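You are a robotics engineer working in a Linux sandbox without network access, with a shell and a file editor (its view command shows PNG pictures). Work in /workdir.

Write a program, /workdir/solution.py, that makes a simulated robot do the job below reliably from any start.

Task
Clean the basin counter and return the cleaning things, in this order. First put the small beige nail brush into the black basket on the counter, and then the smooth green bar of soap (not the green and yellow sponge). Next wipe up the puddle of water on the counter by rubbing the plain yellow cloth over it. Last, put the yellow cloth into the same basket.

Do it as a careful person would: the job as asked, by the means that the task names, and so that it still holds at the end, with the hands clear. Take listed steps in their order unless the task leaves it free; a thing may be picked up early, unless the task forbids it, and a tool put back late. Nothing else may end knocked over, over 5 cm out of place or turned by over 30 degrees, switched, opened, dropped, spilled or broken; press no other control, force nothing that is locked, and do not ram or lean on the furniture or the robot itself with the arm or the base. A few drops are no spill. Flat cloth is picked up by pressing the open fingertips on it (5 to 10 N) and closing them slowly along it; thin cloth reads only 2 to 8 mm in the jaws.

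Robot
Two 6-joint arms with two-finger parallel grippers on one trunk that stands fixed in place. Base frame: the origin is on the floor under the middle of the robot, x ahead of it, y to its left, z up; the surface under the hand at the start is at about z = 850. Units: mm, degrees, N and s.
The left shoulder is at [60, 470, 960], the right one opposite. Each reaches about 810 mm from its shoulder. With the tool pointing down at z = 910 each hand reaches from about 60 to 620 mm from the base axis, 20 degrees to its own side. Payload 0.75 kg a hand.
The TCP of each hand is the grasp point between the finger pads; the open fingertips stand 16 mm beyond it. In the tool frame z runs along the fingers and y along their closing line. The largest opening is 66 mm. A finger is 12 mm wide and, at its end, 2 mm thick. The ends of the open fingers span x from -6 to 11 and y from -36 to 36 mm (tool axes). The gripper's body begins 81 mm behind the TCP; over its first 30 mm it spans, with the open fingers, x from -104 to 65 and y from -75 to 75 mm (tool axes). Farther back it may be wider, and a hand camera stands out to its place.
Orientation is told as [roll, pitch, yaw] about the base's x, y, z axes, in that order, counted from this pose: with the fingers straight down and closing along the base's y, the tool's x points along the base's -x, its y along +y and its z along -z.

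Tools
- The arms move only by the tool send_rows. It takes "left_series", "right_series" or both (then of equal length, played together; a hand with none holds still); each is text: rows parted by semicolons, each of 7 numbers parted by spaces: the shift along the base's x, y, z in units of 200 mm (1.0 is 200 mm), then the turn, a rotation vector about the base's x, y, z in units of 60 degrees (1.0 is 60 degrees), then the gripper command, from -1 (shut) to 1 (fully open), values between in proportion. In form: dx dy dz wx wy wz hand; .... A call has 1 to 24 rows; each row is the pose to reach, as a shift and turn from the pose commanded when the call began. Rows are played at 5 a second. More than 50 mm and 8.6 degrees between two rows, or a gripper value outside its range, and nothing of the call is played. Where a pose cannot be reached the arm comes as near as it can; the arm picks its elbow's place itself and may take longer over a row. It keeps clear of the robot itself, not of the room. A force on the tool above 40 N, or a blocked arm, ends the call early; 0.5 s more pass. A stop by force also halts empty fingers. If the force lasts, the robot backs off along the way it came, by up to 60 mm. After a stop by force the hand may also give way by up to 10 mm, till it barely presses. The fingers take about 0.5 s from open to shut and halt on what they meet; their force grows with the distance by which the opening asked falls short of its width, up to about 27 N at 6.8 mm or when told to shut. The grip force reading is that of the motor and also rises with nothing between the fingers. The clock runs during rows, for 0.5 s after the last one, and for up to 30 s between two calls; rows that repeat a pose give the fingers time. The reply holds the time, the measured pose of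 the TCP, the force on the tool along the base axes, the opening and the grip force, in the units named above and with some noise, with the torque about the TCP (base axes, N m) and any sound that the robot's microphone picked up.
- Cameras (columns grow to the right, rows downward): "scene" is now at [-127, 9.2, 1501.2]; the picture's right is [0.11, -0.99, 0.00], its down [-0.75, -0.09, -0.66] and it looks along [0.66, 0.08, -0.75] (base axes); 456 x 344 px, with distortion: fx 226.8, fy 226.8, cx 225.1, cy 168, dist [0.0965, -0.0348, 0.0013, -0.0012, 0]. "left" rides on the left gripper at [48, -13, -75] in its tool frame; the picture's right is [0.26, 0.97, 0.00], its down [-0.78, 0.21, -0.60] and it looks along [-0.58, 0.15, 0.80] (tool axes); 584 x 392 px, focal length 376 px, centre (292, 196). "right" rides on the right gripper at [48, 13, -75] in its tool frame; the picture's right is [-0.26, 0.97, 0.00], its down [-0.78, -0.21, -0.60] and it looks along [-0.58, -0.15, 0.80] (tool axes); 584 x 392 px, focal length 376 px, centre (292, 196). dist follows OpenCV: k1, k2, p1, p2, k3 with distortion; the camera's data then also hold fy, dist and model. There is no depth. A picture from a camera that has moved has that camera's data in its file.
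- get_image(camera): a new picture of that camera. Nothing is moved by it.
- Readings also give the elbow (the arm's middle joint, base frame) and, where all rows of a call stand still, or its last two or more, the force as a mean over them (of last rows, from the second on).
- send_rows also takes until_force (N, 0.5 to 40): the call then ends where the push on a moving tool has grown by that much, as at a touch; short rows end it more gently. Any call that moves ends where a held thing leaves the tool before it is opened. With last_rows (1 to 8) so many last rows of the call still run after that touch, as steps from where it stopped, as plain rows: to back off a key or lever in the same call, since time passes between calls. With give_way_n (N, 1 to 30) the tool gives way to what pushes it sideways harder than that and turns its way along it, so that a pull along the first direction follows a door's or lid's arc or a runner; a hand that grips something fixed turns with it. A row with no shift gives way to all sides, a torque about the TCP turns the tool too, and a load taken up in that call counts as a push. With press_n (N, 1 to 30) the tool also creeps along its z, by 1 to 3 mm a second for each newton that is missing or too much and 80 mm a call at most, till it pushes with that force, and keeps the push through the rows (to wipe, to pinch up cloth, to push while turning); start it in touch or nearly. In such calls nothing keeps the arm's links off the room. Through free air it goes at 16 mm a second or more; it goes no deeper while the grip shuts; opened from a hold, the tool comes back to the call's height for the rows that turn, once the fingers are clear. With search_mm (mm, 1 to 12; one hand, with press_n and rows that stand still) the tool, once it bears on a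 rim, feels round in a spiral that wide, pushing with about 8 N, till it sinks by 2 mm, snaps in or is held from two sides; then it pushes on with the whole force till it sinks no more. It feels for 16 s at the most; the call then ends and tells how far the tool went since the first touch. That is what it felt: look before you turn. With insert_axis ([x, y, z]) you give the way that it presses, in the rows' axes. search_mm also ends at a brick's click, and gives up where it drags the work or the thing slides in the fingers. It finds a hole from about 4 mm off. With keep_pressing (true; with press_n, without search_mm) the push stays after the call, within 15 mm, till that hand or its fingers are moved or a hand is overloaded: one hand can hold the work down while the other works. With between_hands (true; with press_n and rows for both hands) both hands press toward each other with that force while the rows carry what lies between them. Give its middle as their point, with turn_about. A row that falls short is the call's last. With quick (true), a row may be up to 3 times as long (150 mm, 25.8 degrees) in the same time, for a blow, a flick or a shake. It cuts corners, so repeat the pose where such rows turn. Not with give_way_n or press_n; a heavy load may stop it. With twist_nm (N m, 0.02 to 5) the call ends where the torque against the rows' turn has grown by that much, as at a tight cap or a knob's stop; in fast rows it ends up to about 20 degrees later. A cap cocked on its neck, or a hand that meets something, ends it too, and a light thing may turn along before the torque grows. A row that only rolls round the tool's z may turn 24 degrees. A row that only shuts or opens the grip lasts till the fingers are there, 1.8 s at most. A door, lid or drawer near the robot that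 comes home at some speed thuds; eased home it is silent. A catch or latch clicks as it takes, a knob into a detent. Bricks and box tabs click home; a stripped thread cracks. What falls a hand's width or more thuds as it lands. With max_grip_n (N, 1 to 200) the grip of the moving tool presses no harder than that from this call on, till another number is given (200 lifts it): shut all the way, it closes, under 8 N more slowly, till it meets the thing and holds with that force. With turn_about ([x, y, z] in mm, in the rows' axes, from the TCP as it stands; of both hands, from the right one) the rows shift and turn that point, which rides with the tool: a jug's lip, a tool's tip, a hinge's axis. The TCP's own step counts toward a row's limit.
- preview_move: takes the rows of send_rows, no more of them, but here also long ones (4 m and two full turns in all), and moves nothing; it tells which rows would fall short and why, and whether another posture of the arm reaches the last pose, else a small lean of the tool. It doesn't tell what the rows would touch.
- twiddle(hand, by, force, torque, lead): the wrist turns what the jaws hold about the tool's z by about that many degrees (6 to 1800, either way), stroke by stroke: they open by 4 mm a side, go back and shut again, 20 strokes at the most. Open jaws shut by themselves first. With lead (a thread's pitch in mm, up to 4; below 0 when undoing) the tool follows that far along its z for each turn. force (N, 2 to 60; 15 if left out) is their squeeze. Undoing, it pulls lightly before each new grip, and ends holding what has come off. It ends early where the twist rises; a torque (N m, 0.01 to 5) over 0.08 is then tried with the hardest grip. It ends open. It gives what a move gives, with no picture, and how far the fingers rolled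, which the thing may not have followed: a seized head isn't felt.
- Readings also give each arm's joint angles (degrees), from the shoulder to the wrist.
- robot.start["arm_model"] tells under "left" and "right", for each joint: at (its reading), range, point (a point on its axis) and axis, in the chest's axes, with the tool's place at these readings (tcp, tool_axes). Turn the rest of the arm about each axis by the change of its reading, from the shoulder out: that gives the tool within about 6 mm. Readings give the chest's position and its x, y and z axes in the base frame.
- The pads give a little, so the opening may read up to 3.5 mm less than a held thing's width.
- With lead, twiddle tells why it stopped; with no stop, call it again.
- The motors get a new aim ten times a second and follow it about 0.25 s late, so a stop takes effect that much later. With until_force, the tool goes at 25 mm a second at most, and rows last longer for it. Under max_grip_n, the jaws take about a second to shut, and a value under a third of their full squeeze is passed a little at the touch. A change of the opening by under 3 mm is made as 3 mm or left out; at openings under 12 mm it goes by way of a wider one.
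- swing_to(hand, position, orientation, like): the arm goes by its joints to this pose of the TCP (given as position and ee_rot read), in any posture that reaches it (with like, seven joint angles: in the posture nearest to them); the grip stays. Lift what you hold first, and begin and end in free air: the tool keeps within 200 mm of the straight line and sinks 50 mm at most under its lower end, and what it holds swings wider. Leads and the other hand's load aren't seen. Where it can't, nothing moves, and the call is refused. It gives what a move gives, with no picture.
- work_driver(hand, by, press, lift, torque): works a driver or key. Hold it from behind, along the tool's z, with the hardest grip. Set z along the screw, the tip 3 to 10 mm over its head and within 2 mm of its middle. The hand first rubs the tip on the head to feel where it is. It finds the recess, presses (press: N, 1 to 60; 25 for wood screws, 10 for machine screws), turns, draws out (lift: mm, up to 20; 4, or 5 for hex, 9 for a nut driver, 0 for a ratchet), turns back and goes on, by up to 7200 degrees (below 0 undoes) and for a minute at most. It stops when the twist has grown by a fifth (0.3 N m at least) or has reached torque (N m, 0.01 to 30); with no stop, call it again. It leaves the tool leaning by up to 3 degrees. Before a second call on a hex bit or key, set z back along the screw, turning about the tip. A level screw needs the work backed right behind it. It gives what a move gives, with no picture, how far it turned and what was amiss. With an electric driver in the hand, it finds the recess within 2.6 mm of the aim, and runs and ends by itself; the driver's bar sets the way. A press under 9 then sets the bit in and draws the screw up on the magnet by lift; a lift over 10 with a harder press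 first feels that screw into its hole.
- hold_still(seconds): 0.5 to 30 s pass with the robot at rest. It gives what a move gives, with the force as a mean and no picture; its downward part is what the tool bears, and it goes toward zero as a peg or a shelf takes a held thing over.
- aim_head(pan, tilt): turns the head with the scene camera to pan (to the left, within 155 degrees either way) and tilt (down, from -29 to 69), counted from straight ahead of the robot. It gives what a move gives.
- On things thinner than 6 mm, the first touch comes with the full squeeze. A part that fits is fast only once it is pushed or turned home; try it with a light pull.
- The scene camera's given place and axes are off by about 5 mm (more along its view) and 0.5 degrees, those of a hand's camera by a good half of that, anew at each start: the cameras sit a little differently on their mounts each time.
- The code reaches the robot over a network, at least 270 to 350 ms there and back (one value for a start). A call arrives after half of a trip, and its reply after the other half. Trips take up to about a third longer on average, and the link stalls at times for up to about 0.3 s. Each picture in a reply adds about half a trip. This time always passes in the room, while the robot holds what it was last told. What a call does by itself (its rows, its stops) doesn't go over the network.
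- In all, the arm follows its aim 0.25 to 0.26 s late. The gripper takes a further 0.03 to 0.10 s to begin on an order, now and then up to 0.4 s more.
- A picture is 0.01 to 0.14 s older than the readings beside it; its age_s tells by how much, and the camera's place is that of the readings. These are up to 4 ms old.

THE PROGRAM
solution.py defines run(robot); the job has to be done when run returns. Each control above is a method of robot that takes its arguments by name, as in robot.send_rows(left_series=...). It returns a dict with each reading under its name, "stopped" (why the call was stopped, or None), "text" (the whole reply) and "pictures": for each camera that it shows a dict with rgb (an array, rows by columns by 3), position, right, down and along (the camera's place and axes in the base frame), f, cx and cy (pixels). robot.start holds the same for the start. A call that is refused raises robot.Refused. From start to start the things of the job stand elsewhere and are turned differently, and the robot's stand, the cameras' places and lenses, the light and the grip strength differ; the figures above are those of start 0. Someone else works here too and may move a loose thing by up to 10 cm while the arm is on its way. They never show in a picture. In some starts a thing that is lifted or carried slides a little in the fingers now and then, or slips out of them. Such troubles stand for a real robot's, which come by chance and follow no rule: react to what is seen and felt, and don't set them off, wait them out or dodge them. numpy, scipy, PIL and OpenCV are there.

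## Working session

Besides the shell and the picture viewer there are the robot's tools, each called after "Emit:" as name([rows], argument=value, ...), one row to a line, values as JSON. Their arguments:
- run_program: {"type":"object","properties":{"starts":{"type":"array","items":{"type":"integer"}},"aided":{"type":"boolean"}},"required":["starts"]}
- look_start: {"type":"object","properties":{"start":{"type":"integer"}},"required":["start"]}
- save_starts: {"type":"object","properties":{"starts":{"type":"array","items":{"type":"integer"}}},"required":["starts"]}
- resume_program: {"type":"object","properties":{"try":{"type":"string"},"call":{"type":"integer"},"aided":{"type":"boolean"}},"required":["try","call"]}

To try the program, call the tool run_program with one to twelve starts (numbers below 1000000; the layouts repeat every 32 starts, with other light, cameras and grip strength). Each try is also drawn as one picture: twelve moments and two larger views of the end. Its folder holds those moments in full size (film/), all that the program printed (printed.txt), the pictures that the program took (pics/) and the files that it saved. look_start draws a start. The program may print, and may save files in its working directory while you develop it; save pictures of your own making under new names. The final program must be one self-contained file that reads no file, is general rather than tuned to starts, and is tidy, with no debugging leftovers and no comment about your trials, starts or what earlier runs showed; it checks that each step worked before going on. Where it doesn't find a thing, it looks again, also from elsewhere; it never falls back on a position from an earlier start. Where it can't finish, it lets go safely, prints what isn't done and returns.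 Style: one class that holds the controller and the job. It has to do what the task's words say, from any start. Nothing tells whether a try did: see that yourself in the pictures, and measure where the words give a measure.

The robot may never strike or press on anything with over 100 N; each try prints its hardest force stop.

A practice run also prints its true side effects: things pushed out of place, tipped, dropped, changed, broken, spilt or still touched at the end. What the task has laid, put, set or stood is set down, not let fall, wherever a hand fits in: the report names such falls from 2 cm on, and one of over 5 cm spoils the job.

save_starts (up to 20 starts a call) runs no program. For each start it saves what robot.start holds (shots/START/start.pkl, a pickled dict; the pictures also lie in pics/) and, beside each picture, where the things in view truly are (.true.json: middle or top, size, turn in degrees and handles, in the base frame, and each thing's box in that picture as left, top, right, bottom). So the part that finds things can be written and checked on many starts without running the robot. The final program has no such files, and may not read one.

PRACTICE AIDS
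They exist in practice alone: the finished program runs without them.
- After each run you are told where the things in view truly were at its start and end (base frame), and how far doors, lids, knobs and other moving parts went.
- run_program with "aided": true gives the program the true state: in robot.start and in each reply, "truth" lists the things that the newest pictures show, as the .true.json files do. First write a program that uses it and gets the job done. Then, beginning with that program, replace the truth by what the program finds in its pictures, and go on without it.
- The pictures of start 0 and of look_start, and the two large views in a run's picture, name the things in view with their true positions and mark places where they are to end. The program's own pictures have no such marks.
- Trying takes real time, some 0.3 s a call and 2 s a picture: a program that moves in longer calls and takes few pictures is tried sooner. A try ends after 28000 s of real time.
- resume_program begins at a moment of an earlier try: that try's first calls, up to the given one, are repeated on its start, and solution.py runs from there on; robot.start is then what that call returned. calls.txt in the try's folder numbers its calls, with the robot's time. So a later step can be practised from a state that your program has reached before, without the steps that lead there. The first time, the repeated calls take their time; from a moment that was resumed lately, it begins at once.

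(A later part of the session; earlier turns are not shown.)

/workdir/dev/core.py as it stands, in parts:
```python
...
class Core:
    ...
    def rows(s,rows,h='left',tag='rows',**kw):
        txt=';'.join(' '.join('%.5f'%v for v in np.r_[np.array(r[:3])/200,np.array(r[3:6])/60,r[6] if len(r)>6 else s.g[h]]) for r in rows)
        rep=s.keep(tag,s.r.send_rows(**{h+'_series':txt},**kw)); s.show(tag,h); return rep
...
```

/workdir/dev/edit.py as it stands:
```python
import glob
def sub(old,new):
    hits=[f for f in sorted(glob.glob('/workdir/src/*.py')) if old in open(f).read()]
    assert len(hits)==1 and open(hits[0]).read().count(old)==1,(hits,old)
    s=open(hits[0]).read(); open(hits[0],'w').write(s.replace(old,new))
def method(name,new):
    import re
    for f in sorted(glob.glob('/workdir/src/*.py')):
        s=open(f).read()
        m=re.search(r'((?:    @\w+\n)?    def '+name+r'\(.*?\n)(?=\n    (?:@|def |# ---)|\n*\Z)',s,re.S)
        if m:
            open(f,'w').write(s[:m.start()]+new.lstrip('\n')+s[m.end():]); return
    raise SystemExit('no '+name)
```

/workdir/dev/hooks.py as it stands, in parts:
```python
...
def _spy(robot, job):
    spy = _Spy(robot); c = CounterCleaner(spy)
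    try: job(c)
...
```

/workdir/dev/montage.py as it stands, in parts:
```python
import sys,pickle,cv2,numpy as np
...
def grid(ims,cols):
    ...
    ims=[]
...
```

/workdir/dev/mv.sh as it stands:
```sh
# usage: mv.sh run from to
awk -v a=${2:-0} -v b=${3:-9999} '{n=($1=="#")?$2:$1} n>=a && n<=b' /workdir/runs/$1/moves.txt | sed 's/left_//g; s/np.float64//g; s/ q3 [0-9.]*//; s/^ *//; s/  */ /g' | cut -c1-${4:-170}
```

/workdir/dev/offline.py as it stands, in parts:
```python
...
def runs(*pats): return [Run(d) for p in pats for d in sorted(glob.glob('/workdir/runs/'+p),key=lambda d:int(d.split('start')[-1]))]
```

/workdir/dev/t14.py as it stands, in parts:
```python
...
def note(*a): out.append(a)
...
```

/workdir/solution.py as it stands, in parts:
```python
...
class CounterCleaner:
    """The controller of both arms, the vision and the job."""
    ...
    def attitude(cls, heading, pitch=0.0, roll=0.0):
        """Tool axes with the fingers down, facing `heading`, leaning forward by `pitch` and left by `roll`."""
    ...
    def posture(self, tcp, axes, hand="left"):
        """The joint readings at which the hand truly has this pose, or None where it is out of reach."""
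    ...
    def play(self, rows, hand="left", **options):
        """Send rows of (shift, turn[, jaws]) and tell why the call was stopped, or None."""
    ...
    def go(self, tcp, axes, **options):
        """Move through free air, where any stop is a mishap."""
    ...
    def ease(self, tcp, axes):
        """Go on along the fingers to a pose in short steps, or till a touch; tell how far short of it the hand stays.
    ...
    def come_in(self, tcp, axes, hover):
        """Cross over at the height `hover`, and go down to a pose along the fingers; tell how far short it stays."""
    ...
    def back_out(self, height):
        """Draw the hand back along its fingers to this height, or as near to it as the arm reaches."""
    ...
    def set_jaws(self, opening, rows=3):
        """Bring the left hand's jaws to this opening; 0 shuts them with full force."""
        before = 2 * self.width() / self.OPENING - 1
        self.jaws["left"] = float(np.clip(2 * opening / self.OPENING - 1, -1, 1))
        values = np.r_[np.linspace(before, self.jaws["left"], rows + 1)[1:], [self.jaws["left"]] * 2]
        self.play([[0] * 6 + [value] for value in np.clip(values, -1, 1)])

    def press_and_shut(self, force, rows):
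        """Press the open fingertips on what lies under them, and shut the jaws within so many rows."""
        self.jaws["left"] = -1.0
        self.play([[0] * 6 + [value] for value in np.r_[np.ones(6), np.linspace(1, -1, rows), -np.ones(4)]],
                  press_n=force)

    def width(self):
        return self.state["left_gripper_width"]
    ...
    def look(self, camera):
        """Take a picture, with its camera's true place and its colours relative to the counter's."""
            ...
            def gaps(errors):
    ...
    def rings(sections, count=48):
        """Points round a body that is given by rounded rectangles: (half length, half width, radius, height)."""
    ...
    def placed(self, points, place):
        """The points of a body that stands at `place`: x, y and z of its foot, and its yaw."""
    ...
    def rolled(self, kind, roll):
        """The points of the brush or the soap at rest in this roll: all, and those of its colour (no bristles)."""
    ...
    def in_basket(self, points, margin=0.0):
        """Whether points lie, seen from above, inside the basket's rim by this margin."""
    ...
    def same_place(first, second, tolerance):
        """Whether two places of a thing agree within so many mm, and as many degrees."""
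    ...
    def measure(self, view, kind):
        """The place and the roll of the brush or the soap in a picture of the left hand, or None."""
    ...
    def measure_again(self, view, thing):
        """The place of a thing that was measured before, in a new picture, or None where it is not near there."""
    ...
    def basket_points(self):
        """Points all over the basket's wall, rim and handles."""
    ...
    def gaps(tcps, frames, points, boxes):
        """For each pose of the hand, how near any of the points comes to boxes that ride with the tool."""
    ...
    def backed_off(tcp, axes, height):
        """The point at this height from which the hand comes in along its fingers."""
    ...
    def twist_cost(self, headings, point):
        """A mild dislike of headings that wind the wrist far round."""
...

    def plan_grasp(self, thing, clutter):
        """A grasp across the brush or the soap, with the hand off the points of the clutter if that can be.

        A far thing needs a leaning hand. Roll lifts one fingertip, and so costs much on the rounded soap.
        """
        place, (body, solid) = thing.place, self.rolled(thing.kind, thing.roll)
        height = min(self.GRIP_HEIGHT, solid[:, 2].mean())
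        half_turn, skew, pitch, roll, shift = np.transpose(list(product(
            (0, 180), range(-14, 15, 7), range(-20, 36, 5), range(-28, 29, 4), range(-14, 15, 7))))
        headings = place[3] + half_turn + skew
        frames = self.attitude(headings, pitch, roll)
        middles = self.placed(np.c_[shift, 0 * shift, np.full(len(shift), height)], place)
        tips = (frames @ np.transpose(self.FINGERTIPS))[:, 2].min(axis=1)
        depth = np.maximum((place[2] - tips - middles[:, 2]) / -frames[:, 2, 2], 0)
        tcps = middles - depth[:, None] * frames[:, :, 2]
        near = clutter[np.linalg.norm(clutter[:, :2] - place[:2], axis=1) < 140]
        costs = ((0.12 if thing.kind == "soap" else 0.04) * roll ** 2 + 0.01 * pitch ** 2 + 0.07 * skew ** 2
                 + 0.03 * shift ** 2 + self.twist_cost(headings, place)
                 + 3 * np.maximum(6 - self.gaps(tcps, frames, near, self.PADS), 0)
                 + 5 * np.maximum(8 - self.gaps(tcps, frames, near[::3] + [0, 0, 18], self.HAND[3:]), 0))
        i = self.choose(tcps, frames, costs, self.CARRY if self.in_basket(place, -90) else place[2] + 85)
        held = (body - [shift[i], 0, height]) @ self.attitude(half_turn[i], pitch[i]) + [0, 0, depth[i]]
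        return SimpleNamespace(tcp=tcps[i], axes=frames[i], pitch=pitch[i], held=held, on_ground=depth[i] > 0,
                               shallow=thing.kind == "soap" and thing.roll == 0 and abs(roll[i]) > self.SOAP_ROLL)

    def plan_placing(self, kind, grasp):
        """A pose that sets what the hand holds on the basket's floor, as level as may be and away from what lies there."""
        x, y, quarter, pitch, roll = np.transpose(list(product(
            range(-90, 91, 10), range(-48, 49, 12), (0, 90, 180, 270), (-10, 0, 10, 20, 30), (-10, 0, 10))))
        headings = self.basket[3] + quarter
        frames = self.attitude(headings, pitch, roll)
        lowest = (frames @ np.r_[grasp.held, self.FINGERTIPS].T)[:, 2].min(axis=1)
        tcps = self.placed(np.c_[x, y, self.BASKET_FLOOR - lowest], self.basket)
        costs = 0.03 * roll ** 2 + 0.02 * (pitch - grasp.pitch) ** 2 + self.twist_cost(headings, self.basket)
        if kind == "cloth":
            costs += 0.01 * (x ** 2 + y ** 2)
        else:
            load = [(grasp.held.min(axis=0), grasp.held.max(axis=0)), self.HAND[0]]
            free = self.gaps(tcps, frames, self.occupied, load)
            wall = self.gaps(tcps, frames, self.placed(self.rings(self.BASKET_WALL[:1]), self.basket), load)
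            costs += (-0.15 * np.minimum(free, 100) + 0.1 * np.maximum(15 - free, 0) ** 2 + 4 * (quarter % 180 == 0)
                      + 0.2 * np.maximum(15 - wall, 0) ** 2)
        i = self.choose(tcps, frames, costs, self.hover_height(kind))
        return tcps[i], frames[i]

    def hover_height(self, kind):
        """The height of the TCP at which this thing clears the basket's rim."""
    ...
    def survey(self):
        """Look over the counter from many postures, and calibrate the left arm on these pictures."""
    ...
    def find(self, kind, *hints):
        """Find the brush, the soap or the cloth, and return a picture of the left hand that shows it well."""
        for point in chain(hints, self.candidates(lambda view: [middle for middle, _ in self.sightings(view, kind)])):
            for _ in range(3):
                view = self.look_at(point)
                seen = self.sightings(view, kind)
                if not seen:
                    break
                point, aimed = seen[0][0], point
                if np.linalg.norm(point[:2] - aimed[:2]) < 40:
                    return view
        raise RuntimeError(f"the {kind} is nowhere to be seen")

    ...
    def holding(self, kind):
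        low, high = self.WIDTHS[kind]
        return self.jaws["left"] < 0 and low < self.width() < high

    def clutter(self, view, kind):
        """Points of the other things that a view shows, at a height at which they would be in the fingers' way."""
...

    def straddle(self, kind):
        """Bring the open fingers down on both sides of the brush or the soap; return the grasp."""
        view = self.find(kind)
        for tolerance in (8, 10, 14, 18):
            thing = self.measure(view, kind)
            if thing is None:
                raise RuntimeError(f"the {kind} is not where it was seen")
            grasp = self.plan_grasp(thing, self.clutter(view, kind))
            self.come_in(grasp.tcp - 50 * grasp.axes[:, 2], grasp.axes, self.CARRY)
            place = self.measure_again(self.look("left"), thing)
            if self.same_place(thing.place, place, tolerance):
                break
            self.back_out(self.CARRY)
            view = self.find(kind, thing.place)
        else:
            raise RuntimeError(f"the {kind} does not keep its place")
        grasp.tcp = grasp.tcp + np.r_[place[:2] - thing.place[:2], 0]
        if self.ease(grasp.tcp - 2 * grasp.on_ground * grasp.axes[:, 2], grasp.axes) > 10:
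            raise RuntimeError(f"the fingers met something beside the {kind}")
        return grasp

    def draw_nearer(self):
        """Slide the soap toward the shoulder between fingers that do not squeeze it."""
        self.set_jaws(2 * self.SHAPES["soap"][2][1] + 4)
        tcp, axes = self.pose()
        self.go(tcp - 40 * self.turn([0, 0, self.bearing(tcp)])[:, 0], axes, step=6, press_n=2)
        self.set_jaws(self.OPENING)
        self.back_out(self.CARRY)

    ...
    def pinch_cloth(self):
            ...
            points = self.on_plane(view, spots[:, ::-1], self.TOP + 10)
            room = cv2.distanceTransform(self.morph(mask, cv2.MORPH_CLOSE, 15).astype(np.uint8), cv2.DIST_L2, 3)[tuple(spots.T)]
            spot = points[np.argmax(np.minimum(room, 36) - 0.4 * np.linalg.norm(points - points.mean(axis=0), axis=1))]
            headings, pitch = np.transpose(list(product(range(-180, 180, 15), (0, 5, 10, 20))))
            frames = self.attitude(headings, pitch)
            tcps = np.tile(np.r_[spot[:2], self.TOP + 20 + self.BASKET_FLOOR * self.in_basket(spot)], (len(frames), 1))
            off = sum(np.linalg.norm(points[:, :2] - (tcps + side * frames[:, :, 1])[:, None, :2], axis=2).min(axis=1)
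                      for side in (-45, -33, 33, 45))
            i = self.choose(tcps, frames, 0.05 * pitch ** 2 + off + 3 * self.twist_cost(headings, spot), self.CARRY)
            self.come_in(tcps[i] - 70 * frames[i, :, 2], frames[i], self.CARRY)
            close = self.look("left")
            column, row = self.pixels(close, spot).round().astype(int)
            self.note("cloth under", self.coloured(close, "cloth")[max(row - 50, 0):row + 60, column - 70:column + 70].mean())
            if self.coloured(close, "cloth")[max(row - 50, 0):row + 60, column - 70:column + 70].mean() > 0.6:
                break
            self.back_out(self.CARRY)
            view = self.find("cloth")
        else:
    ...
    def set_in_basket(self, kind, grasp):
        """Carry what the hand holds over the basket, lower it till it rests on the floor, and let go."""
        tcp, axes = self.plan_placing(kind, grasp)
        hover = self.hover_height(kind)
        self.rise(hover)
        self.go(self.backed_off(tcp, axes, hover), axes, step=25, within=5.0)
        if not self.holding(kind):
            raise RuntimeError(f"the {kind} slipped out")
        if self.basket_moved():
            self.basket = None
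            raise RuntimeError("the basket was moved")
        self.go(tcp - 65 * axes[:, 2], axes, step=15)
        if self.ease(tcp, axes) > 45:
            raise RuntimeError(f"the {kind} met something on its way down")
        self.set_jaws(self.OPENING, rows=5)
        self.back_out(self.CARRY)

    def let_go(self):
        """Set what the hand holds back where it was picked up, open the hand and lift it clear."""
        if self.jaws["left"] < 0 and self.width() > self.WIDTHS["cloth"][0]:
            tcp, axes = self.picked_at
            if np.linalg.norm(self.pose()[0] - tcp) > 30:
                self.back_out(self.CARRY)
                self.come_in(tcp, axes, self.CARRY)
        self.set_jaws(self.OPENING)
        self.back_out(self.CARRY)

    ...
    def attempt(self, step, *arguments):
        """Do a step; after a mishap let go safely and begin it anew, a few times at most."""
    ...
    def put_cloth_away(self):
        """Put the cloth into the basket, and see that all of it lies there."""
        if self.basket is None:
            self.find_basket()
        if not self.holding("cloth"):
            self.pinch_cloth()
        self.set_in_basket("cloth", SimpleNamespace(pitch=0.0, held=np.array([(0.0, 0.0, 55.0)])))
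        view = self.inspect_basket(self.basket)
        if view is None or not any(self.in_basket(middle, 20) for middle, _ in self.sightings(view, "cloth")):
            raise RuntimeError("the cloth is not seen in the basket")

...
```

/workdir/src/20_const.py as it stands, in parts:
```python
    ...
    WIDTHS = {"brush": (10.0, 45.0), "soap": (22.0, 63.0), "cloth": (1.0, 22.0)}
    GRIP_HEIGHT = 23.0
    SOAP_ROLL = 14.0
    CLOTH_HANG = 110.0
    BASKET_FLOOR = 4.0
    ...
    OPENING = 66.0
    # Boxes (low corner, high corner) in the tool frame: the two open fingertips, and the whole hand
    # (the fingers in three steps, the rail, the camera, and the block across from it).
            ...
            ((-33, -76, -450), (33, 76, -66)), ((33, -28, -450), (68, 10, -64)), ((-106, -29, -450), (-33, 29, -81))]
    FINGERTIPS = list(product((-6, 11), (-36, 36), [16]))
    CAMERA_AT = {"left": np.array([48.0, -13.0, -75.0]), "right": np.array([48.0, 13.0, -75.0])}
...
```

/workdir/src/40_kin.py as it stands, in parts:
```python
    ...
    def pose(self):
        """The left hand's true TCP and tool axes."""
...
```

```bash
cd /workdir && sh dev/mv.sh 019_start14 76 77 110 | grep -v '#'; sh dev/mv.sh 019_start26 75 76 110 | grep -v '#'; cat > dev/moved.py <<'E'
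import sys,re; sys.path.insert(0,'/workdir/dev')
from offline import *
for r in runs(*sys.argv[1:]):
    last={}; s=''
    for i,(t,l) in enumerate(r.L):
        for o in l.get('truth') or []:
            if 'centre' in o and o['name'] in ('cleaning basket','sponge','nail brush','bar of soap','yellow duster'):
                p=np.array(o['centre']); q=last.get(o['name']); last[o['name']]=p,i
                if q is not None and (o['name'] in ('cleaning basket','sponge') and np.abs(p-q[0]).max()>0.9 or np.abs(p-q[0]).max()>8 and p[2]<900 and q[0][2]<900 and np.abs(p-q[0]).max()<130):
                    s+=f" {o['name'].split()[-1]} {q[1]}-{i}({t.split('<')[0]}) {(p-q[0]).astype(int).tolist()}"
    if s: print(r.d[5:],s)
E
python dev/moved.py '015_*' '016_*' '018_*' '019_*' | cut -c1-260
```

```text
76 press_and_shut<pick l 153.2 [597.4, 241.6, 870.5] [-2.8, -16.8, 49.1] F [-0.3, -1.7, 8.6] w 54.0 28.9 {'pre
77 go<back_out l 156.3 [563.0, 225.5, 968.4] [-1.5, -16.8, 49.3] F [-4.5, 2.8, -1.9] w 0.0 24.0 stopped in row
75 press_and_shut<pick l 144.1 [633.7, 231.7, 874.4] [-5.9, -28.1, 50.3] F [-23.2, 11.6, 7.4] w 54.2 31.5 {'pr
76 go<back_out l 148.2 [559.7, 186.1, 1017.6] [-6.3, -28.3, 52.0] F [14.4, -11.8, 7.3] w 0.0 26.1 stopped in r
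dir/runs/015_start1  brush 51-52(go) [-2, -1, -11] brush 53-54(set_jaws) [2, 0, -10] soap 83-84(go) [0, 5, -9] soap 84-85(go) [1, 7, -12] soap 85-86(set_jaws) [1, 1, -9] duster 112-113(pinch_cloth) [9, 8, 0] duster 122-123(go) [3, -129, -1] duster 123-124(go) 
dir/runs/015_start3  brush 50-51(go) [1, 1, -10] brush 51-52(go) [0, 0, -16] soap 85-86(go) [4, 4, -10] soap 87-88(set_jaws) [3, -2, -9] duster 125-126(go) [-1, -126, -2] duster 126-127(go) [7, 102, 0] duster 127-128(go) [18, -96, -1] duster 128-129(go) [6, 94
dir/runs/015_start4  brush 53-54(go) [-1, -1, -12] brush 54-55(go) [0, 1, -14] soap 88-89(go) [3, 5, -10] soap 89-90(go) [3, 6, -10] duster 124-125(go) [-1, 1, -12] duster 129-130(go) [0, -123, 0] duster 130-131(go) [6, 103, 0] duster 131-132(go) [19, -98, 0] 
dir/runs/015_start5  brush 58-59(go) [-2, -2, -12] soap 91-92(go) [5, -3, -14] soap 127-128(go) [8, -3, -9] soap 128-129(go) [8, -4, -11] soap 165-166(go) [6, 1, -10] duster 194-195(pinch_cloth) [-2, 10, 0] duster 200-201(go) [-1, 1, -10] duster 205-206(go) [-
dir/runs/015_start6  brush 50-51(go) [-1, 3, -11] brush 51-52(go) [-1, 6, -11] soap 83-84(go) [1, -1, -10] soap 84-85(set_jaws) [1, -2, -11] duster 123-124(go) [4, -126, 0] duster 124-125(go) [5, 118, -1] duster 125-126(go) [24, -114, 0] duster 126-127(go) [3,
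dir/runs/015_start7  brush 58-59(go) [1, -2, -12] soap 73-74(go) [90, 2, 0] soap 103-104(go) [4, 0, -12] soap 104-105(set_jaws) [0, 2, -12] duster 131-132(pinch_cloth) [1, 11, 0] duster 141-142(go) [-1, -122, -1] duster 142-143(go) [7, 105, 0] duster 143-144(g
dir/runs/015_start9  brush 65-66(go) [1, 1, -10] soap 97-98(go) [0, 3, -11] soap 98-99(go) [1, 1, -9] duster 131-132(pinch_cloth) [15, 9, 1] duster 142-143(go) [4, -121, -2] duster 143-144(go) [0, 107, 0] duster 144-145(go) [24, -102, 0] duster 145-146(go) [1,
dir/runs/016_start2  brush 51-52(go) [0, 0, -11] brush 52-53(go) [-1, -2, -11] soap 88-89(go) [-2, -2, -14] soap 89-90(set_jaws) [-1, -2, -9] duster 127-128(go) [1, -127, -1] duster 128-129(go) [9, 115, 0] duster 129-130(go) [19, -110, 0] duster 130-131(go) [1
dir/runs/016_start8  brush 50-51(go) [1, -1, -12] brush 51-52(go) [-1, 0, -10] soap 83-84(go) [0, 1, -9] soap 84-85(go) [0, 2, -12] duster 125-126(go) [3, -120, 0] duster 126-127(go) [5, 100, -1] duster 127-128(go) [24, -96, 0] duster 128-129(go) [5, 97, 0] du
dir/runs/016_start10  brush 49-50(go) [0, 0, -11] brush 50-51(go) [1, 1, -13] soap 83-84(go) [-3, 7, -12] soap 84-85(set_jaws) [0, 3, -11] duster 111-112(pinch_cloth) [4, 9, 0] duster 121-122(go) [5, -126, -1] duster 122-123(go) [2, 108, 0] duster 123-124(go) 
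dir/runs/016_start11  brush 50-51(go) [0, -1, -11] brush 51-52(go) [1, 1, -14] soap 84-85(go) [0, 7, -10] soap 86-87(set_jaws) [0, 1, -11] duster 126-127(go) [5, 114, -1] duster 127-128(go) [21, -107, 1] duster 128-129(go) [6, 108, -2] duster 129-130(go) [20, 
dir/runs/016_start12  brush 50-51(go) [0, 0, -10] brush 51-52(go) [1, 0, -13] soap 84-85(go) [1, 0, -11] soap 86-87(set_jaws) [3, -3, -13] duster 115-116(pinch_cloth) [2, 12, -1] duster 126-127(go) [0, -122, 0] duster 127-128(go) [2, 101, -2] duster 128-129(go
dir/runs/016_start13  brush 49-50(go) [0, -1, -10] brush 50-51(go) [1, 1, -11] soap 84-85(go) [2, 3, -11] duster 114-115(pinch_cloth) [11, 9, 0] duster 125-126(go) [12, -123, -1] duster 126-127(go) [-4, 94, 0] duster 127-128(go) [27, -95, 1] duster 128-129(go)
dir/runs/016_start14  brush 53-54(go) [2, 0, -10] brush 54-55(go) [0, -2, -12] soap 76-77(go) [-13, 2, 0] brush 64-108(look_at) [-12, 1, 0] soap 164-165(go) [0, 2, -13] duster 193-194(pinch_cloth) [0, 9, 1] duster 199-200(go) [-1, -1, -9] duster 204-205(go) [3
dir/runs/016_start15  brush 47-48(go) [3, 2, -9] brush 48-49(go) [2, -2, -13] soap 70-71(go) [-26, 14, 0] sponge 70-71(go) [-13, 3, 0] sponge 98-99(go) [-2, 0, 0] soap 109-110(go) [1, 0, -10] soap 110-111(go) [0, -1, -9] duster 139-140(pinch_cloth) [10, 10, 0]
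dir/runs/016_start16  brush 51-52(go) [0, 4, -14] brush 52-53(set_jaws) [2, 2, -12] soap 83-84(go) [-1, 1, -10] soap 84-85(set_jaws) [2, -2, -13] duster 124-125(go) [-7, -122, -1] duster 125-126(go) [12, 99, -1] duster 126-127(go) [11, -93, 0] duster 127-128(g
dir/runs/016_start17  brush 49-50(go) [1, 0, -11] soap 85-86(go) [-4, -1, -13] soap 86-87(set_jaws) [-2, -2, -10] duster 117-118(pinch_cloth) [11, 9, 0] duster 128-129(go) [-1, -119, 1] duster 129-130(go) [9, 103, -1] duster 130-131(go) [20, -98, 0] duster 131
dir/runs/018_start13  brush 51-52(go) [-2, 0, -11] brush 52-53(set_jaws) [0, 1, -10] soap 86-87(go) [-1, 1, -12] soap 87-88(set_jaws) [0, -1, -9] duster 121-122(go) [0, 1, -10] duster 125-126(go) [5, -125, 0] duster 126-127(go) [1, 97, 0] duster 127-128(go) [2
dir/runs/018_start18  brush 50-51(go) [1, 0, -15] soap 83-84(go) [0, 2, -11] soap 84-85(go) [0, 2, -9] duster 114-115(pinch_cloth) [2, 9, 0] duster 120-121(go) [-2, 1, -9] duster 125-126(go) [-1, -127, -1] duster 126-127(go) [7, 105, 0] duster 127-128(go) [18,
dir/runs/018_start19  brush 49-50(go) [-2, 0, -12] brush 50-51(go) [0, 0, -9] soap 82-83(go) [-1, 2, -11] soap 83-84(go) [4, 2, -10] duster 112-113(pinch_cloth) [13, 8, 0] duster 123-124(go) [-1, -124, 0] duster 124-125(go) [7, 112, 0] duster 125-126(go) [20, 
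dir/runs/018_start20  brush 50-51(go) [-1, 0, -12] brush 51-52(go) [0, 1, -10] soap 84-85(go) [-2, 3, -9] soap 85-86(set_jaws) [0, 2, -11] duster 123-124(go) [0, -119, -1] duster 124-125(go) [5, 101, -1] duster 125-126(go) [18, -96, 1] duster 126-127(go) [7, 9
dir/runs/018_start21  brush 49-50(go) [-2, -2, -13] soap 81-82(go) [0, 0, -11] soap 82-83(set_jaws) [3, -1, -11] duster 110-111(pinch_cloth) [3, 11, 1] duster 121-122(go) [2, -126, -1] duster 122-123(go) [6, 102, 0] duster 123-124(go) [19, -93, -1] duster 124-
dir/runs/018_start22  brush 37-38(go) [23, 50, 0] brush 67-68(go) [1, 2, -13] brush 68-69(set_jaws) [-1, 1, -9] soap 100-101(go) [0, 1, -10] soap 101-102(go) [0, 1, -11] duster 141-142(go) [1, -128, 0] duster 142-143(go) [5, 107, -2] duster 143-144(go) [20, -1
dir/runs/018_start23  brush 51-52(go) [-1, 0, -10] duster 117-118(pinch_cloth) [0, 10, 0] duster 127-128(go) [-5, -119, 0] duster 128-129(go) [11, 106, 0] duster 129-130(go) [17, -97, 0] duster 130-131(go) [11, 94, -1] duster 131-132(go) [18, -94, 1] duster 13
dir/runs/018_start24  brush 49-50(go) [-2, 1, -11] brush 50-51(go) [-2, -1, -9] soap 82-83(go) [0, 3, -11] soap 83-84(go) [0, 2, -9] duster 114-115(pinch_cloth) [11, 16, 1] duster 124-125(go) [1, -119, -2] duster 125-126(go) [1, 100, 2] duster 126-127(go) [19,
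dir/runs/018_start25  brush 49-50(go) [-1, 0, -11] brush 50-51(go) [1, -2, -13] soap 83-84(go) [1, -1, -12] soap 84-85(go) [2, 1, -9] duster 113-114(pinch_cloth) [13, 7, 0] duster 123-124(go) [1, -116, 0] duster 124-125(go) [5, 96, -1] duster 125-126(go) [16, 
dir/runs/018_start26  brush 52-53(go) [-1, 0, -10] brush 53-54(go) [3, 0, -9] soap 65-66(go) [19, 23, 0] soap 86-87(set_jaws) [10, -6, 8] soap 105-106(set_jaws) [14, -9, 7] soap 123-124(set_jaws) [24, -8, 0] soap 142-143(set_jaws) [32, -9, 0]
dir/runs/019_start14  brush 53-54(go) [0, 1, -11] brush 54-55(go) [1, 0, -15] soap 76-77(go) [-24, -10, 0] soap 106-107(go) [2, 2, -10] soap 107-108(go) [3, -1, -10] duster 138-139(press_and_shut) [1, 9, 0] duster 144-145(go) [-1, 0, -9] duster 148-149(go) [-1
dir/runs/019_start15  brush 48-49(go) [2, -2, -16] soap 80-81(go) [2, -1, -11] soap 81-82(go) [3, 1, -10] duster 110-111(press_and_shut) [10, 11, 1] duster 121-122(go) [0, -127, 0] duster 122-123(go) [11, 104, -2] duster 123-124(go) [11, -97, 4] duster 124-125
dir/runs/019_start26  brush 52-53(go) [0, 0, -11] brush 53-54(go) [0, 1, -10] soap 75-76(go) [-70, -33, 0] soap 103-104(go) [1, 0, -11] soap 104-105(go) [2, 0, -11] duster 133-134(press_and_shut) [1, 10, 0] duster 144-145(go) [4, -125, 0] duster 145-146(go) [1
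dir/runs/019_start27  brush 49-50(go) [-1, 0, -11] brush 50-51(go) [0, 0, -12] soap 84-85(go) [-2, 0, -12] soap 85-86(go) [-1, 4, -12] basket 86-87(set_jaws) [2, 1, 0] duster 126-127(go) [0, -120, 0] duster 127-128(go) [4, 106, 1] duster 128-129(go) [23, -107,
dir/runs/019_start28  brush 53-54(go) [1, 1, -10] brush 54-55(go) [-1, -1, -9] soap 86-87(go) [1, -1, -11] soap 87-88(go) [3, 1, -9] basket 89-90(go) [-1, 0, 0] duster 116-117(press_and_shut) [0, 10, -1] duster 127-128(go) [-2, -115, 0] duster 128-129(go) [8, 
dir/runs/019_start29  brush 29-30(go) [5, 58, 0]
dir/runs/019_start30  brush 49-50(go) [-1, -1, -11] brush 50-51(go) [1, 1, -14] soap 83-84(go) [3, 1, -12] duster 125-126(go) [-1, -119, -1] duster 126-127(go) [10, 102, 0] duster 127-128(go) [15, -98, 0] duster 128-129(go) [10, 101, 0] duster 129-130(go) [16,
dir/runs/019_start31  brush 37-38(go) [-14, 95, 0] brush 64-65(go) [1, 4, -12] brush 65-66(go) [1, 1, -12] soap 97-98(go) [-3, -1, -11] soap 98-99(go) [1, 0, -14] basket 99-100(set_jaws) [-1, 0, 0] duster 128-129(press_and_shut) [10, 6, 0] duster 138-139(go) [
```

```bash
cd /workdir && cat > dev/creep.py <<'E'
import sys,re; sys.path.insert(0,'/workdir/dev')
from offline import *
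for r in runs(*sys.argv[1:]):
    s=''; prev=False
    for i,(t,l) in enumerate(r.L):
        if 'left_position' not in l or 'left_series' not in l.get('kw',{}): continue
        w=l['left_gripper_width']; held=45<w<58 and l['left_finger_force']>15
        o=[o for o in l.get('truth') or [] if o['name']=='bar of soap' and 'centre' in o]
        if held and o and (not prev or not t.startswith('go<ease')):
            r.c.state=l; s+=(' | ' if not prev else ' ')+f"{r.c.pose()[0][2]-o[0]['centre'][2]:.0f}/{o[0].get('tilt',0):.0f}°"
        if held and not prev: s+=f"(w{w:.0f},{l['left_finger_force']:.0f}N)"
        prev=held
    print(r.n,s)
E
python dev/creep.py '019_*' 016_start14 016_start15 018_start24 018_start25 018_start19
```

```text
14  | 5/1°(w54,29N) | 3/11°(w53,28N) 4/11° 3/14° 6/12° 6/9° 6/9° 6/9°
15  | 5/0°(w53,31N) 4/0° 5/3° 9/7° 9/7° 9/5°
26  | 6/3°(w54,32N) | 2/3°(w52,33N) 3/2° 2/1° 4/6° 4/8° 4/8°
27  | 4/0°(w54,24N) 4/3° 4/0° 5/13° 5/5° 4/2° 5/0° 5/2°
28  | 2/0°(w53,31N) 2/1° 2/3° 3/6° 3/5° 3/6°
29 
30  | 2/4°(w53,30N) 2/5° 3/4° 1/13° 1/16° 2/16° 7/15°
31  | 1/2°(w53,29N) 1/1° 1/2° 1/2° 1/2° 1/2°
14  | 10/1°(w55,28N) | 9/1°(w55,28N) 9/2° 9/1° 12/10° 12/13° 11/13°
15  | 8/0°(w53,32N) | 8/1°(w53,32N) 8/3° 8/1° 14/4° 15/6° 15/5°
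24  | 15/1°(w53,32N) 16/3° 16/0° 17/14° 17/15° 17/15° 16/15°
25  | 11/0°(w55,22N) 11/2° 11/0° 13/9° 12/10° 12/10° 12/11°
19  | 10/0°(w54,22N) 10/1° 10/1° 9/8° 9/10° 9/10° 9/10°
```

```bash
cd /workdir && cp -r src old/src_019 && python - <<'E'
import sys,re; sys.path.insert(0,'dev')
from edit import *
s=open('src/20_const.py').read()
a=s.index('    # Boxes (low corner'); b=s.index('    FINGERTIPS =')
s=s[:a]+'''    # Boxes (low corner, high corner) in the tool frame: each open fingertip, both open fingers in
    # four steps, and the body (the rail, the camera, and the block across from it).
    PADS = [((-7, -38, -10), (12, -30, 16)), ((-7, 30, -10), (12, 38, 16))]
    FINGERS = [((-7, -38, 4), (12, 38, 16)), ((-10, -45, -12), (13, 45, 4)), ((-17, -57, -38), (19, 57, -12)),
               ((-25, -72, -66), (25, 72, -38))]
    BODY = [((-33, -76, -450), (33, 76, -66)), ((33, -28, -450), (68, 10, -64)), ((-106, -29, -450), (-33, 29, -81))]
'''+s[b:]
s=s.replace('''    GRIP_HEIGHT = 23.0
    SOAP_ROLL = 14.0
''','''    # How far the hand may be rolled and still hold them; roll lifts one fingertip.
    MOST_ROLL = {"brush": 40, "soap": 16}
''')
open('src/20_const.py','w').write(s)
method('choose','''
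    def hand(self, opening):
        """The hand at this opening: its fingertips' corners, and boxes round its pads and its fingers."""
        tips, pads, fingers = (np.subtract(points, np.sign(points) * [0, (self.OPENING - opening) / 2, 0])
                               for points in (self.FINGERTIPS, self.PADS, self.FINGERS))
        return SimpleNamespace(opening=opening, tips=tips, pads=pads, fingers=fingers)

    def choose(self, hand, tcps, frames, costs, hover):
        """The index of the cheapest pose that clears the basket and is reached from the height `hover`, or None."""
        starts = self.backed_off(tcps, frames, hover)
        wrists = np.array([starts, tcps]) - self.WRIST_TO_TCP * frames[:, :, 2]
        reach = np.linalg.norm(wrists - self.shoulder, axis=2).max(axis=0)
        costs = costs + 0.02 * np.maximum(reach - self.WRIST_REACH + 25, 0) ** 2
        left = np.flatnonzero(reach < self.WRIST_REACH)
        room = self.gaps(tcps[left], frames[left], self.basket_points(), np.r_[hand.fingers, self.BODY])
        left, room = left[room > 4], room[room > 4]
        for i in left[np.argsort(costs[left] + 0.15 * np.maximum(22 - room, 0) ** 2)][:150]:
            if all(self.posture(tcp, frames[i]) is not None for tcp in (tcps[i], starts[i])):
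                self.note("chosen", tcps[i].round(1), Rotation.from_matrix(frames[i] @ self.DOWN).as_euler("xyz", degrees=True).round(), "room", room[left == i].round(), "reach", reach[i].round(), "cost", costs[i].round(1))
                return i
        return None

    def clutter_cost(self, hand, tcps, frames, clutter):
        """A dislike of poses in which the fingertips or the hand's body come down on other things."""
        near = clutter[np.linalg.norm(clutter - tcps.mean(axis=0), axis=1) < 150]
        return (3 * np.maximum(6 - self.gaps(tcps, frames, near, hand.pads), 0)
                + 5 * np.maximum(8 - self.gaps(tcps, frames, near[::3] + [0, 0, 18], self.BODY), 0))

    def straight_from(self, place):
        """The height from which the hand has to come down straight: near the basket, from above its rim."""
        return self.CARRY if self.in_basket(place, -90) else place[2] + 85
''')
method('plan_grasp','''
    def plan_grasp(self, thing, clutter):
        """A grasp across the brush or the soap, as upright as room and reach allow, or None."""
        place, (body, solid) = thing.place, self.rolled(thing.kind, thing.roll)
        hand = self.hand(min(np.ptp(body[:, 1]) + 16, self.OPENING))
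        height, most = solid[:, 2].mean(), self.MOST_ROLL[thing.kind]
        half_turn, skew, pitch, roll, shift = np.transpose(list(product(
            (0, 180), range(-14, 15, 7), range(-20, 36, 5), range(-most, most + 1, 4), range(-14, 15, 7))))
        headings = place[3] + half_turn + skew
        frames = self.attitude(headings, pitch, roll)
        middles = self.placed(np.c_[shift, 0 * shift, np.full(len(shift), height)], place)
        lowest = middles[:, 2] + (frames @ hand.tips.T)[:, 2].min(axis=1)
        depth = np.minimum((lowest - place[2]) / -frames[:, 2, 2], 5.0)
        tcps = middles + depth[:, None] * frames[:, :, 2]
        costs = (1.8 / most * roll ** 2 + 0.01 * pitch ** 2 + 0.07 * skew ** 2 + 0.03 * shift ** 2
                 + self.twist_cost(headings, place) + self.clutter_cost(hand, tcps, frames, clutter))
        i = self.choose(hand, tcps, frames, costs, self.straight_from(place))
        if i is None:
            return None
        held = (body - [shift[i], 0, height]) @ self.attitude(half_turn[i], pitch[i]) - [0, 0, depth[i]]
        return SimpleNamespace(hand=hand, tcp=tcps[i], axes=frames[i], pitch=pitch[i], held=held,
                               on_ground=depth[i] < 5)

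    def plan_slide(self, thing, clutter):
        """A pose of the shut fingertips on a thing's far edge, and a shift away from the basket or toward the arm."""
        place, body = thing.place, self.placed(self.rolled(thing.kind, thing.roll)[0], thing.place)
        if self.in_basket(place, -90):
            wall = self.placed(self.rings(self.BASKET_WALL[:1], 200), self.basket)
            away = (place[:3] - wall[np.linalg.norm(wall - place[:3], axis=1).argmin()]) * [1, 1, 0]
        else:
            away = (self.shoulder - place[:3]) * [1, 1, 0]
        away /= np.linalg.norm(away)
        flat = (body - place[:3]) * [1, 1, 0]
        edge = -(flat @ away)[np.abs(np.cross(flat, away)[:, 2]) < 14].min()
        headings, pitch, roll, inset = np.transpose(list(product(
            range(-180, 180, 20), range(-20, 46, 5), range(-42, 43, 6), (2, 8, 14))))
        frames, hand = self.attitude(headings, pitch, roll), self.hand(0)
        tcps = np.r_[place[:2], body[:, 2].max()] - (edge - inset)[:, None] * away - 16 * frames[:, :, 2]
        costs = (0.01 * (pitch ** 2 + roll ** 2) + 2 * inset + self.twist_cost(headings, place)
                 + self.clutter_cost(hand, tcps, frames, clutter))
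        i = self.choose(hand, tcps, frames, costs, self.straight_from(place))
        if i is None:
            raise RuntimeError(f"the hand cannot get at the {thing.kind}")
        return tcps[i], frames[i], 35 * away
''')
sub('np.r_[grasp.held, self.FINGERTIPS]','np.r_[grasp.held, grasp.hand.tips]')
sub('grasp.held.max(axis=0)), self.HAND[0]]','grasp.held.max(axis=0)), *grasp.hand.fingers[:2]]')
sub('''        i = self.choose(tcps, frames, costs, self.hover_height(kind))
''','''        i = self.choose(grasp.hand, tcps, frames, costs, self.hover_height(kind))
        if i is None:
            raise RuntimeError("the hand cannot get into the basket")
''')
method('draw_nearer','''
    def slide(self, tcp, axes, shift):
        """Press the shut fingertips on a thing at this pose, and draw it along."""
        self.set_jaws(0)
        self.come_in(tcp, axes, self.CARRY)
        self.play([[0] * 6] * 6, press_n=3)
        self.go(self.pose()[0] + shift, axes, step=4, press_n=3)
        self.back_out(self.CARRY)
        self.set_jaws(self.OPENING)
''')
method('straddle','''
    def straddle(self, kind):
        """Bring the open fingers down on both sides of the brush or the soap; return the grasp."""
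        view = self.find(kind)
        for tolerance in (8, 10, 12, 15, 18):
            thing = self.measure(view, kind)
            if thing is None:
                raise RuntimeError(f"the {kind} is not where it was seen")
            grasp = self.plan_grasp(thing, self.clutter(view, kind))
            if grasp is None:
                self.slide(*self.plan_slide(thing, self.clutter(view, kind)))
            else:
                self.come_in(grasp.tcp - 50 * grasp.axes[:, 2], grasp.axes, self.CARRY)
                place = self.measure_again(self.look("left"), thing)
                if self.same_place(thing.place, place, tolerance):
                    break
                self.back_out(self.CARRY)
            view = self.find(kind, thing.place)
        else:
            raise RuntimeError(f"the {kind} does not come to lie where it can be grasped")
        grasp.tcp = grasp.tcp + np.r_[place[:2] - thing.place[:2], 0]
        self.set_jaws(grasp.hand.opening)
        if self.ease(grasp.tcp - 2 * grasp.on_ground * grasp.axes[:, 2], grasp.axes) > 10:
            raise RuntimeError(f"the fingers met something beside the {kind}")
        return grasp
''')
sub('''        for _ in range(3):
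            if grasp.shallow and not self.in_basket(grasp.tcp, -60):
                self.draw_nearer()
                grasp = self.straddle(kind)
''','')
method('press_and_shut','''
    def press_and_shut(self, force, rows):
        """Press the open fingertips on what lies under them, and shut the jaws within so many rows."""
        values = np.r_[np.full(6, self.jaws["left"]), np.linspace(self.jaws["left"], -1, rows), -np.ones(4)]
        self.jaws["left"] = -1.0
        self.play([[0] * 6 + [value] for value in values], press_n=force)
''')
sub('''            i = self.choose(tcps, frames, 0.05 * pitch ** 2 + off + 3 * self.twist_cost(headings, spot), self.CARRY)
''','''            i = self.choose(self.hand(self.OPENING), tcps, frames,
                            0.05 * pitch ** 2 + off + 3 * self.twist_cost(headings, spot), self.straight_from(spot))
            if i is None:
                raise RuntimeError("the hand cannot get at the cloth")
''')
sub('''        self.set_jaws(self.OPENING, rows=5)
        self.back_out(self.CARRY)
''','''        self.set_jaws(grasp.hand.opening, rows=5)
        self.back_out(self.CARRY)
        self.set_jaws(self.OPENING)
''')
sub('''SimpleNamespace(pitch=0.0, held=np.array([(0.0, 0.0, 55.0)])))''','''SimpleNamespace(hand=self.hand(self.OPENING), pitch=0.0, held=np.array([(0, 0, 55.0)])))''')
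sub('''        before = 2 * self.width() / self.OPENING - 1
''','''        if abs(opening - self.width()) < 2 and opening > 0:
            return
        before = 2 * self.width() / self.OPENING - 1
''')
sub('return self.jaws["left"] < 0 and low','return self.jaws["left"] == -1 and low')
sub('if self.jaws["left"] < 0 and self.width()','if self.jaws["left"] == -1 and self.width()')
E
cat > dev/forceslide.py <<'E'
_pg=CounterCleaner.plan_grasp
def _forced(self,thing,clutter):
    done=self.__dict__.setdefault('_done',set())
    if thing.kind not in done and len(self.robot.log)>0 and not (thing.kind=='brush' and abs(thing.place[0]-421)<12):
        done.add(thing.kind); return None
    return _pg(self,thing,clutter)
CounterCleaner.plan_grasp=_forced
def job(c):
    c.survey(); c.attempt(c.put_away,'brush'); c.attempt(c.put_away,'soap')
def run(robot): _spy(robot,job)
E
cat src/*.py dev/hooks.py dev/forceslide.py > solution.py
```

```text
(no output)
```

Emit:
run_program(starts=[29,20,13], aided=true)

```text
start 29: the program ran to its end; ended at 227 s after 109 calls; force stops 0; side effects: none; picture: runs/020_start29/film.png
truly, at the start (base frame, mm): nail brush middle [421.0, 413.0, 867.0], turned 169.0 degrees; bar of soap middle [628.0, 232.0, 865.0], turned 11.0 degrees; yellow duster middle [417.0, 268.0, 865.0], its own corners [[361.0, 261.0, 851.0], [428.0, 270.0, 851.0], [545.0, 247.0, 852.0], [392.0, 368.0, 852.0]], 42% lying open; cleaning basket middle [442.0, 618.0, 923.0], turned 0.0 degrees; sponge middle [580.0, 370.0, 866.0]; checked cloth middle [308.0, 632.0, 870.0], its own corners [[379.0, 728.0, 866.0], [364.0, 521.0, 855.0], [328.0, 540.0, 858.0], [354.0, 737.0, 904.0]], 44% lying open
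truly, at the end (base frame, mm): nail brush middle [488.0, 585.0, 871.0], turned -90.0 degrees; cleaning basket top [442.0, 618.0, 854.0], turned 0.0 degrees; bar of soap middle [415.0, 643.0, 869.0], turned 87.0 degrees; yellow duster middle [417.0, 268.0, 865.0], its own corners [[361.0, 261.0, 851.0], [428.0, 270.0, 851.0], [545.0, 248.0, 852.0], [392.0, 368.0, 852.0]], 42% lying open; cleaning basket middle [442.0, 618.0, 923.0], turned 0.0 degrees; checked cloth middle [308.0, 632.0, 870.0], its own corners [[379.0, 728.0, 866.0], [364.0, 521.0, 855.0], [328.0, 540.0, 858.0], [354.0, 737.0, 904.0]], 44% lying open; sponge middle [580.0, 370.0, 866.0]
truly, parts that move: glass spray trigger turns from 0 (shut) to 20 (open) degrees: -0 at the start, -0 to -0 on the way, -0 at the end; top left drawer slides from 0 (shut) to 420 (open) mm: 0 at the start, 0 to 0 on the way, 0 at the end; fan switch turns from 8 (shut) to -8 (open) degrees: 8 at the start, 8 to 8 on the way, 8 at the end; mirror light switch turns from 8 (shut) to -8 (open) degrees: -8 at the start, -8 to -8 on the way, -8 at the end; room light switch turns from 8 (shut) to -8 (open) degrees: -8 at the start, -8 to -8 on the way, -8 at the end; basin tap turns from 0 (shut) to 90 (open) degrees: 0 at the start, 0 to 0 on the way, 0 at the end

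start 20: the program ran to its end; ended at 251 s after 122 calls; force stops 0; side effects: none; picture: runs/020_start20/film.png
truly, at the start (base frame, mm): nail brush middle [390.0, 469.0, 867.0], turned 2.0 degrees; cleaning basket top [396.0, 659.0, 854.0], turned -177.0 degrees; bar of soap middle [592.0, 260.0, 865.0], turned 143.0 degrees; yellow duster middle [367.0, 268.0, 865.0], its own corners [[311.0, 261.0, 851.0], [378.0, 270.0, 851.0], [495.0, 247.0, 852.0], [342.0, 368.0, 852.0]], 42% lying open; cleaning basket middle [396.0, 659.0, 923.0], turned -177.0 degrees; sponge middle [530.0, 370.0, 866.0]
truly, at the end (base frame, mm): nail brush middle [340.0, 646.0, 871.0], turned 92.0 degrees; cleaning basket top [395.0, 659.0, 854.0], turned -177.0 degrees; bar of soap middle [414.0, 648.0, 869.0], turned -87.0 degrees; yellow duster middle [367.0, 268.0, 865.0], its own corners [[311.0, 261.0, 851.0], [378.0, 270.0, 851.0], [495.0, 247.0, 852.0], [342.0, 368.0, 852.0]], 42% lying open; cleaning basket middle [395.0, 659.0, 923.0], turned -177.0 degrees; checked cloth middle [530.0, 653.0, 870.0], its own corners [[467.0, 552.0, 863.0], [466.0, 760.0, 855.0], [503.0, 743.0, 859.0], [490.0, 546.0, 904.0]], 44% lying open
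truly, parts that move: glass spray trigger turns from 0 (shut) to 20 (open) degrees: -0 at the start, -0 to -0 on the way, -0 at the end; top left drawer slides from 0 (shut) to 420 (open) mm: 0 at the start, 0 to 0 on the way, 0 at the end; fan switch turns from 8 (shut) to -8 (open) degrees: 8 at the start, 8 to 8 on the way, 8 at the end; mirror light switch turns from 8 (shut) to -8 (open) degrees: -8 at the start, -8 to -8 on the way, -8 at the end; room light switch turns from 8 (shut) to -8 (open) degrees: -8 at the start, -8 to -8 on the way, -8 at the end; basin tap turns from 0 (shut) to 90 (open) degrees: 0 at the start, 0 to 0 on the way, 0 at the end

start 13: the program ran to its end; ended at 254 s after 122 calls; force stops 0; side effects: none; picture: runs/020_start13/film.png
truly, at the start (base frame, mm): nail brush middle [510.0, 392.0, 867.0], turned -22.0 degrees; bar of soap middle [683.0, 208.0, 865.0], turned 16.0 degrees; yellow duster middle [467.0, 218.0, 865.0], its own corners [[411.0, 211.0, 851.0], [478.0, 220.0, 851.0], [595.0, 197.0, 852.0], [442.0, 318.0, 852.0]], 42% lying open; cleaning basket middle [453.0, 596.0, 923.0], turned 172.0 degrees
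truly, at the end (base frame, mm): nail brush middle [397.0, 567.0, 871.0], turned 82.0 degrees; cleaning basket top [452.0, 596.0, 854.0], turned 172.0 degrees; bar of soap middle [484.0, 614.0, 869.0], turned 79.0 degrees; yellow duster middle [466.0, 218.0, 865.0], its own corners [[411.0, 211.0, 851.0], [478.0, 220.0, 851.0], [594.0, 196.0, 851.0], [442.0, 318.0, 852.0]], 42% lying open; cleaning basket middle [452.0, 596.0, 923.0], turned 172.0 degrees; checked cloth middle [583.0, 564.0, 870.0], its own corners [[499.0, 478.0, 868.0], [543.0, 681.0, 855.0], [577.0, 657.0, 858.0], [523.0, 466.0, 904.0]], 44% lying open
truly, parts that move: top left drawer slides from 0 (shut) to 420 (open) mm: 0 at the start, 0 to 0 on the way, 0 at the end; fan switch turns from 8 (shut) to -8 (open) degrees: 8 at the start, 8 to 8 on the way, 8 at the end; mirror light switch turns from 8 (shut) to -8 (open) degrees: -8 at the start, -8 to -8 on the way, -8 at the end; room light switch turns from 8 (shut) to -8 (open) degrees: -8 at the start, -8 to -8 on the way, -8 at the end; basin tap turns from 0 (shut) to 90 (open) degrees: 0 at the start, 0 to 0 on the way, 0 at the end
```

```bash
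cd /workdir && for n in 29 20 13; do echo $n; grep -E 'MISHAP|measure|chosen|<pick l' runs/020_start$n/moves.txt | grep -v 'go<' | sed 's/^ *//; s/left_//g; s/ q3.*//; s/  */ /g; s/(stopped in.*//; s/array//; s/ F .* w / w /' | cut -c1-105; done
```

```text
29
# 28 measure brush (([425.7, 417.3, 850. , -10.4]), 0) 1.0 264
# 28 chosen [424.6 418.5 873.1] [ 12. 15. -10.] room [18.] reach 547.0 cost 8.7
# 33 measure again [425.5 417. 850. -9.7] 1.0 502
41 set_jaws<pick l 71.2 [417.3, 416.4, 873.2] [10.5, 16.9, -12.3] w 35.0 20.6
# 42 chosen [491.8 585. 880.5] [-0. 10. 90.] room [24.] reach 549.0 cost -11.5
# 62 measure soap (([634.3, 237.8, 850. , 10.8]), 0) 1.0 240
# 62 chosen [666.2 225.4 894.4] [ 6. -25. -40.] room [173.] reach 579.0 cost 11.5
# 77 measure soap (([592.5, 260.2, 850. , 37.8]), 0) 1.0 251
# 77 chosen [592.1 260. 867.7] [ 0. -10. 38.] room [161.] reach 576.0 cost 2.3
# 83 measure again [592.2 259.5 850. 37.2] 1.0 448
88 press_and_shut<pick l 178.5 [585.7, 257.3, 866.9] [0.7, -8.5, 35.4] w 53.5 20.2
# 90 chosen [421.9 645.2 877.6] [ -0. -20. 90.] room [21.] reach 458.0 cost 1.3
20
# 28 measure brush (([391.6, 467.6, 850. , 1.7]), 0) 1.0 261
# 28 chosen [390.8 476.9 898.2] [ 12. -25. 60.] room [19.] reach 449.0 cost 12.8
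# 42 measure brush (([392.3, 469.6, 850. , 1.9]), 0) 1.0 274
# 42 chosen [392.3 470.2 876.7] [24. 0. 2.] room [16.] reach 462.0 cost 25.9
# 48 measure again [391.7 469. 850. 2.2] 1.0 476
54 press_and_shut<pick l 103.6 [390.6, 474.4, 877.0] [25.5, -1.7, 6.5] w 33.6 32.7
# 56 chosen [347.7 642. 880.5] [ 0. 0. 93.] room [22.] reach 443.0 cost -11.2
# 76 measure soap (([592. , 258.2, 850. , -37.2]), 0) 1.0 239
# 76 chosen [627.4 244. 895.5] [ 0. -15. -20.] room [200.] reach 574.0 cost 6.3
# 91 measure soap (([544.5, 277.9, 850. , -45.5]), 0) 1.0 253
# 91 chosen [544.5 277.9 866. ] [ 0. 0. -46.] room [188.] reach 550.0 cost 0.0
# 97 measure again [544.5 278.3 850. -45.4] 1.0 491
103 press_and_shut<pick l 208.1 [543.1, 281.0, 865.6] [0.3, 1.0, -40.7] w 52.2 31.0
# 104 chosen [417.7 646. 876. ] [-10. 0. 93.] room [22.] reach 445.0 cost 3.8
13
# 28 measure brush (([511.4, 378.3, 850. , -24. ]), 0) 1.0 248
# 28 chosen [512.5 390.7 898.3] [ 18. 20. -60.] room [22.] reach 549.0 cost 11.7
# 42 measure brush (([506.6, 358.5, 850. , -24.6]), 0) 1.0 259
# 42 chosen [506.1 359.5 873. ] [ 8. 10. -25.] room [20.] reach 527.0 cost 3.9
# 46 measure again [506.7 358.5 850. -24.2] 1.0 503
54 set_jaws<pick l 102.4 [508.2, 375.4, 871.4] [11.9, 11.4, -24.1] w 32.9 31.1
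# 55 chosen [402.4 555.5 876.9] [-0. 10. 81.] room [23.] reach 478.0 cost -10.9
# 76 measure soap (([679.3, 189.4, 850. , 14. ]), 0) 1.0 230
# 76 chosen [706.2 177.7 891.7] [-18. -40. -0.] room [118.] reach 578.0 cost 23.9
# 92 measure soap (([625. , 217.5, 850. , 18.8]), 0) 0.94 243
# 92 chosen [623.6 217. 868.8] [ 0. -20. 19.] room [156.] reach 578.0 cost 4.9
# 98 measure again [625.4 217.7 850. 18.5] 0.97 459
103 press_and_shut<pick l 210.9 [631.2, 231.5, 870.3] [3.0, -22.8, 18.3] w 53.1 31.1
# 105 chosen [490.1 602.4 878.4] [-10. -20. 81.] room [20.] reach 441.0 cost 4.5
```

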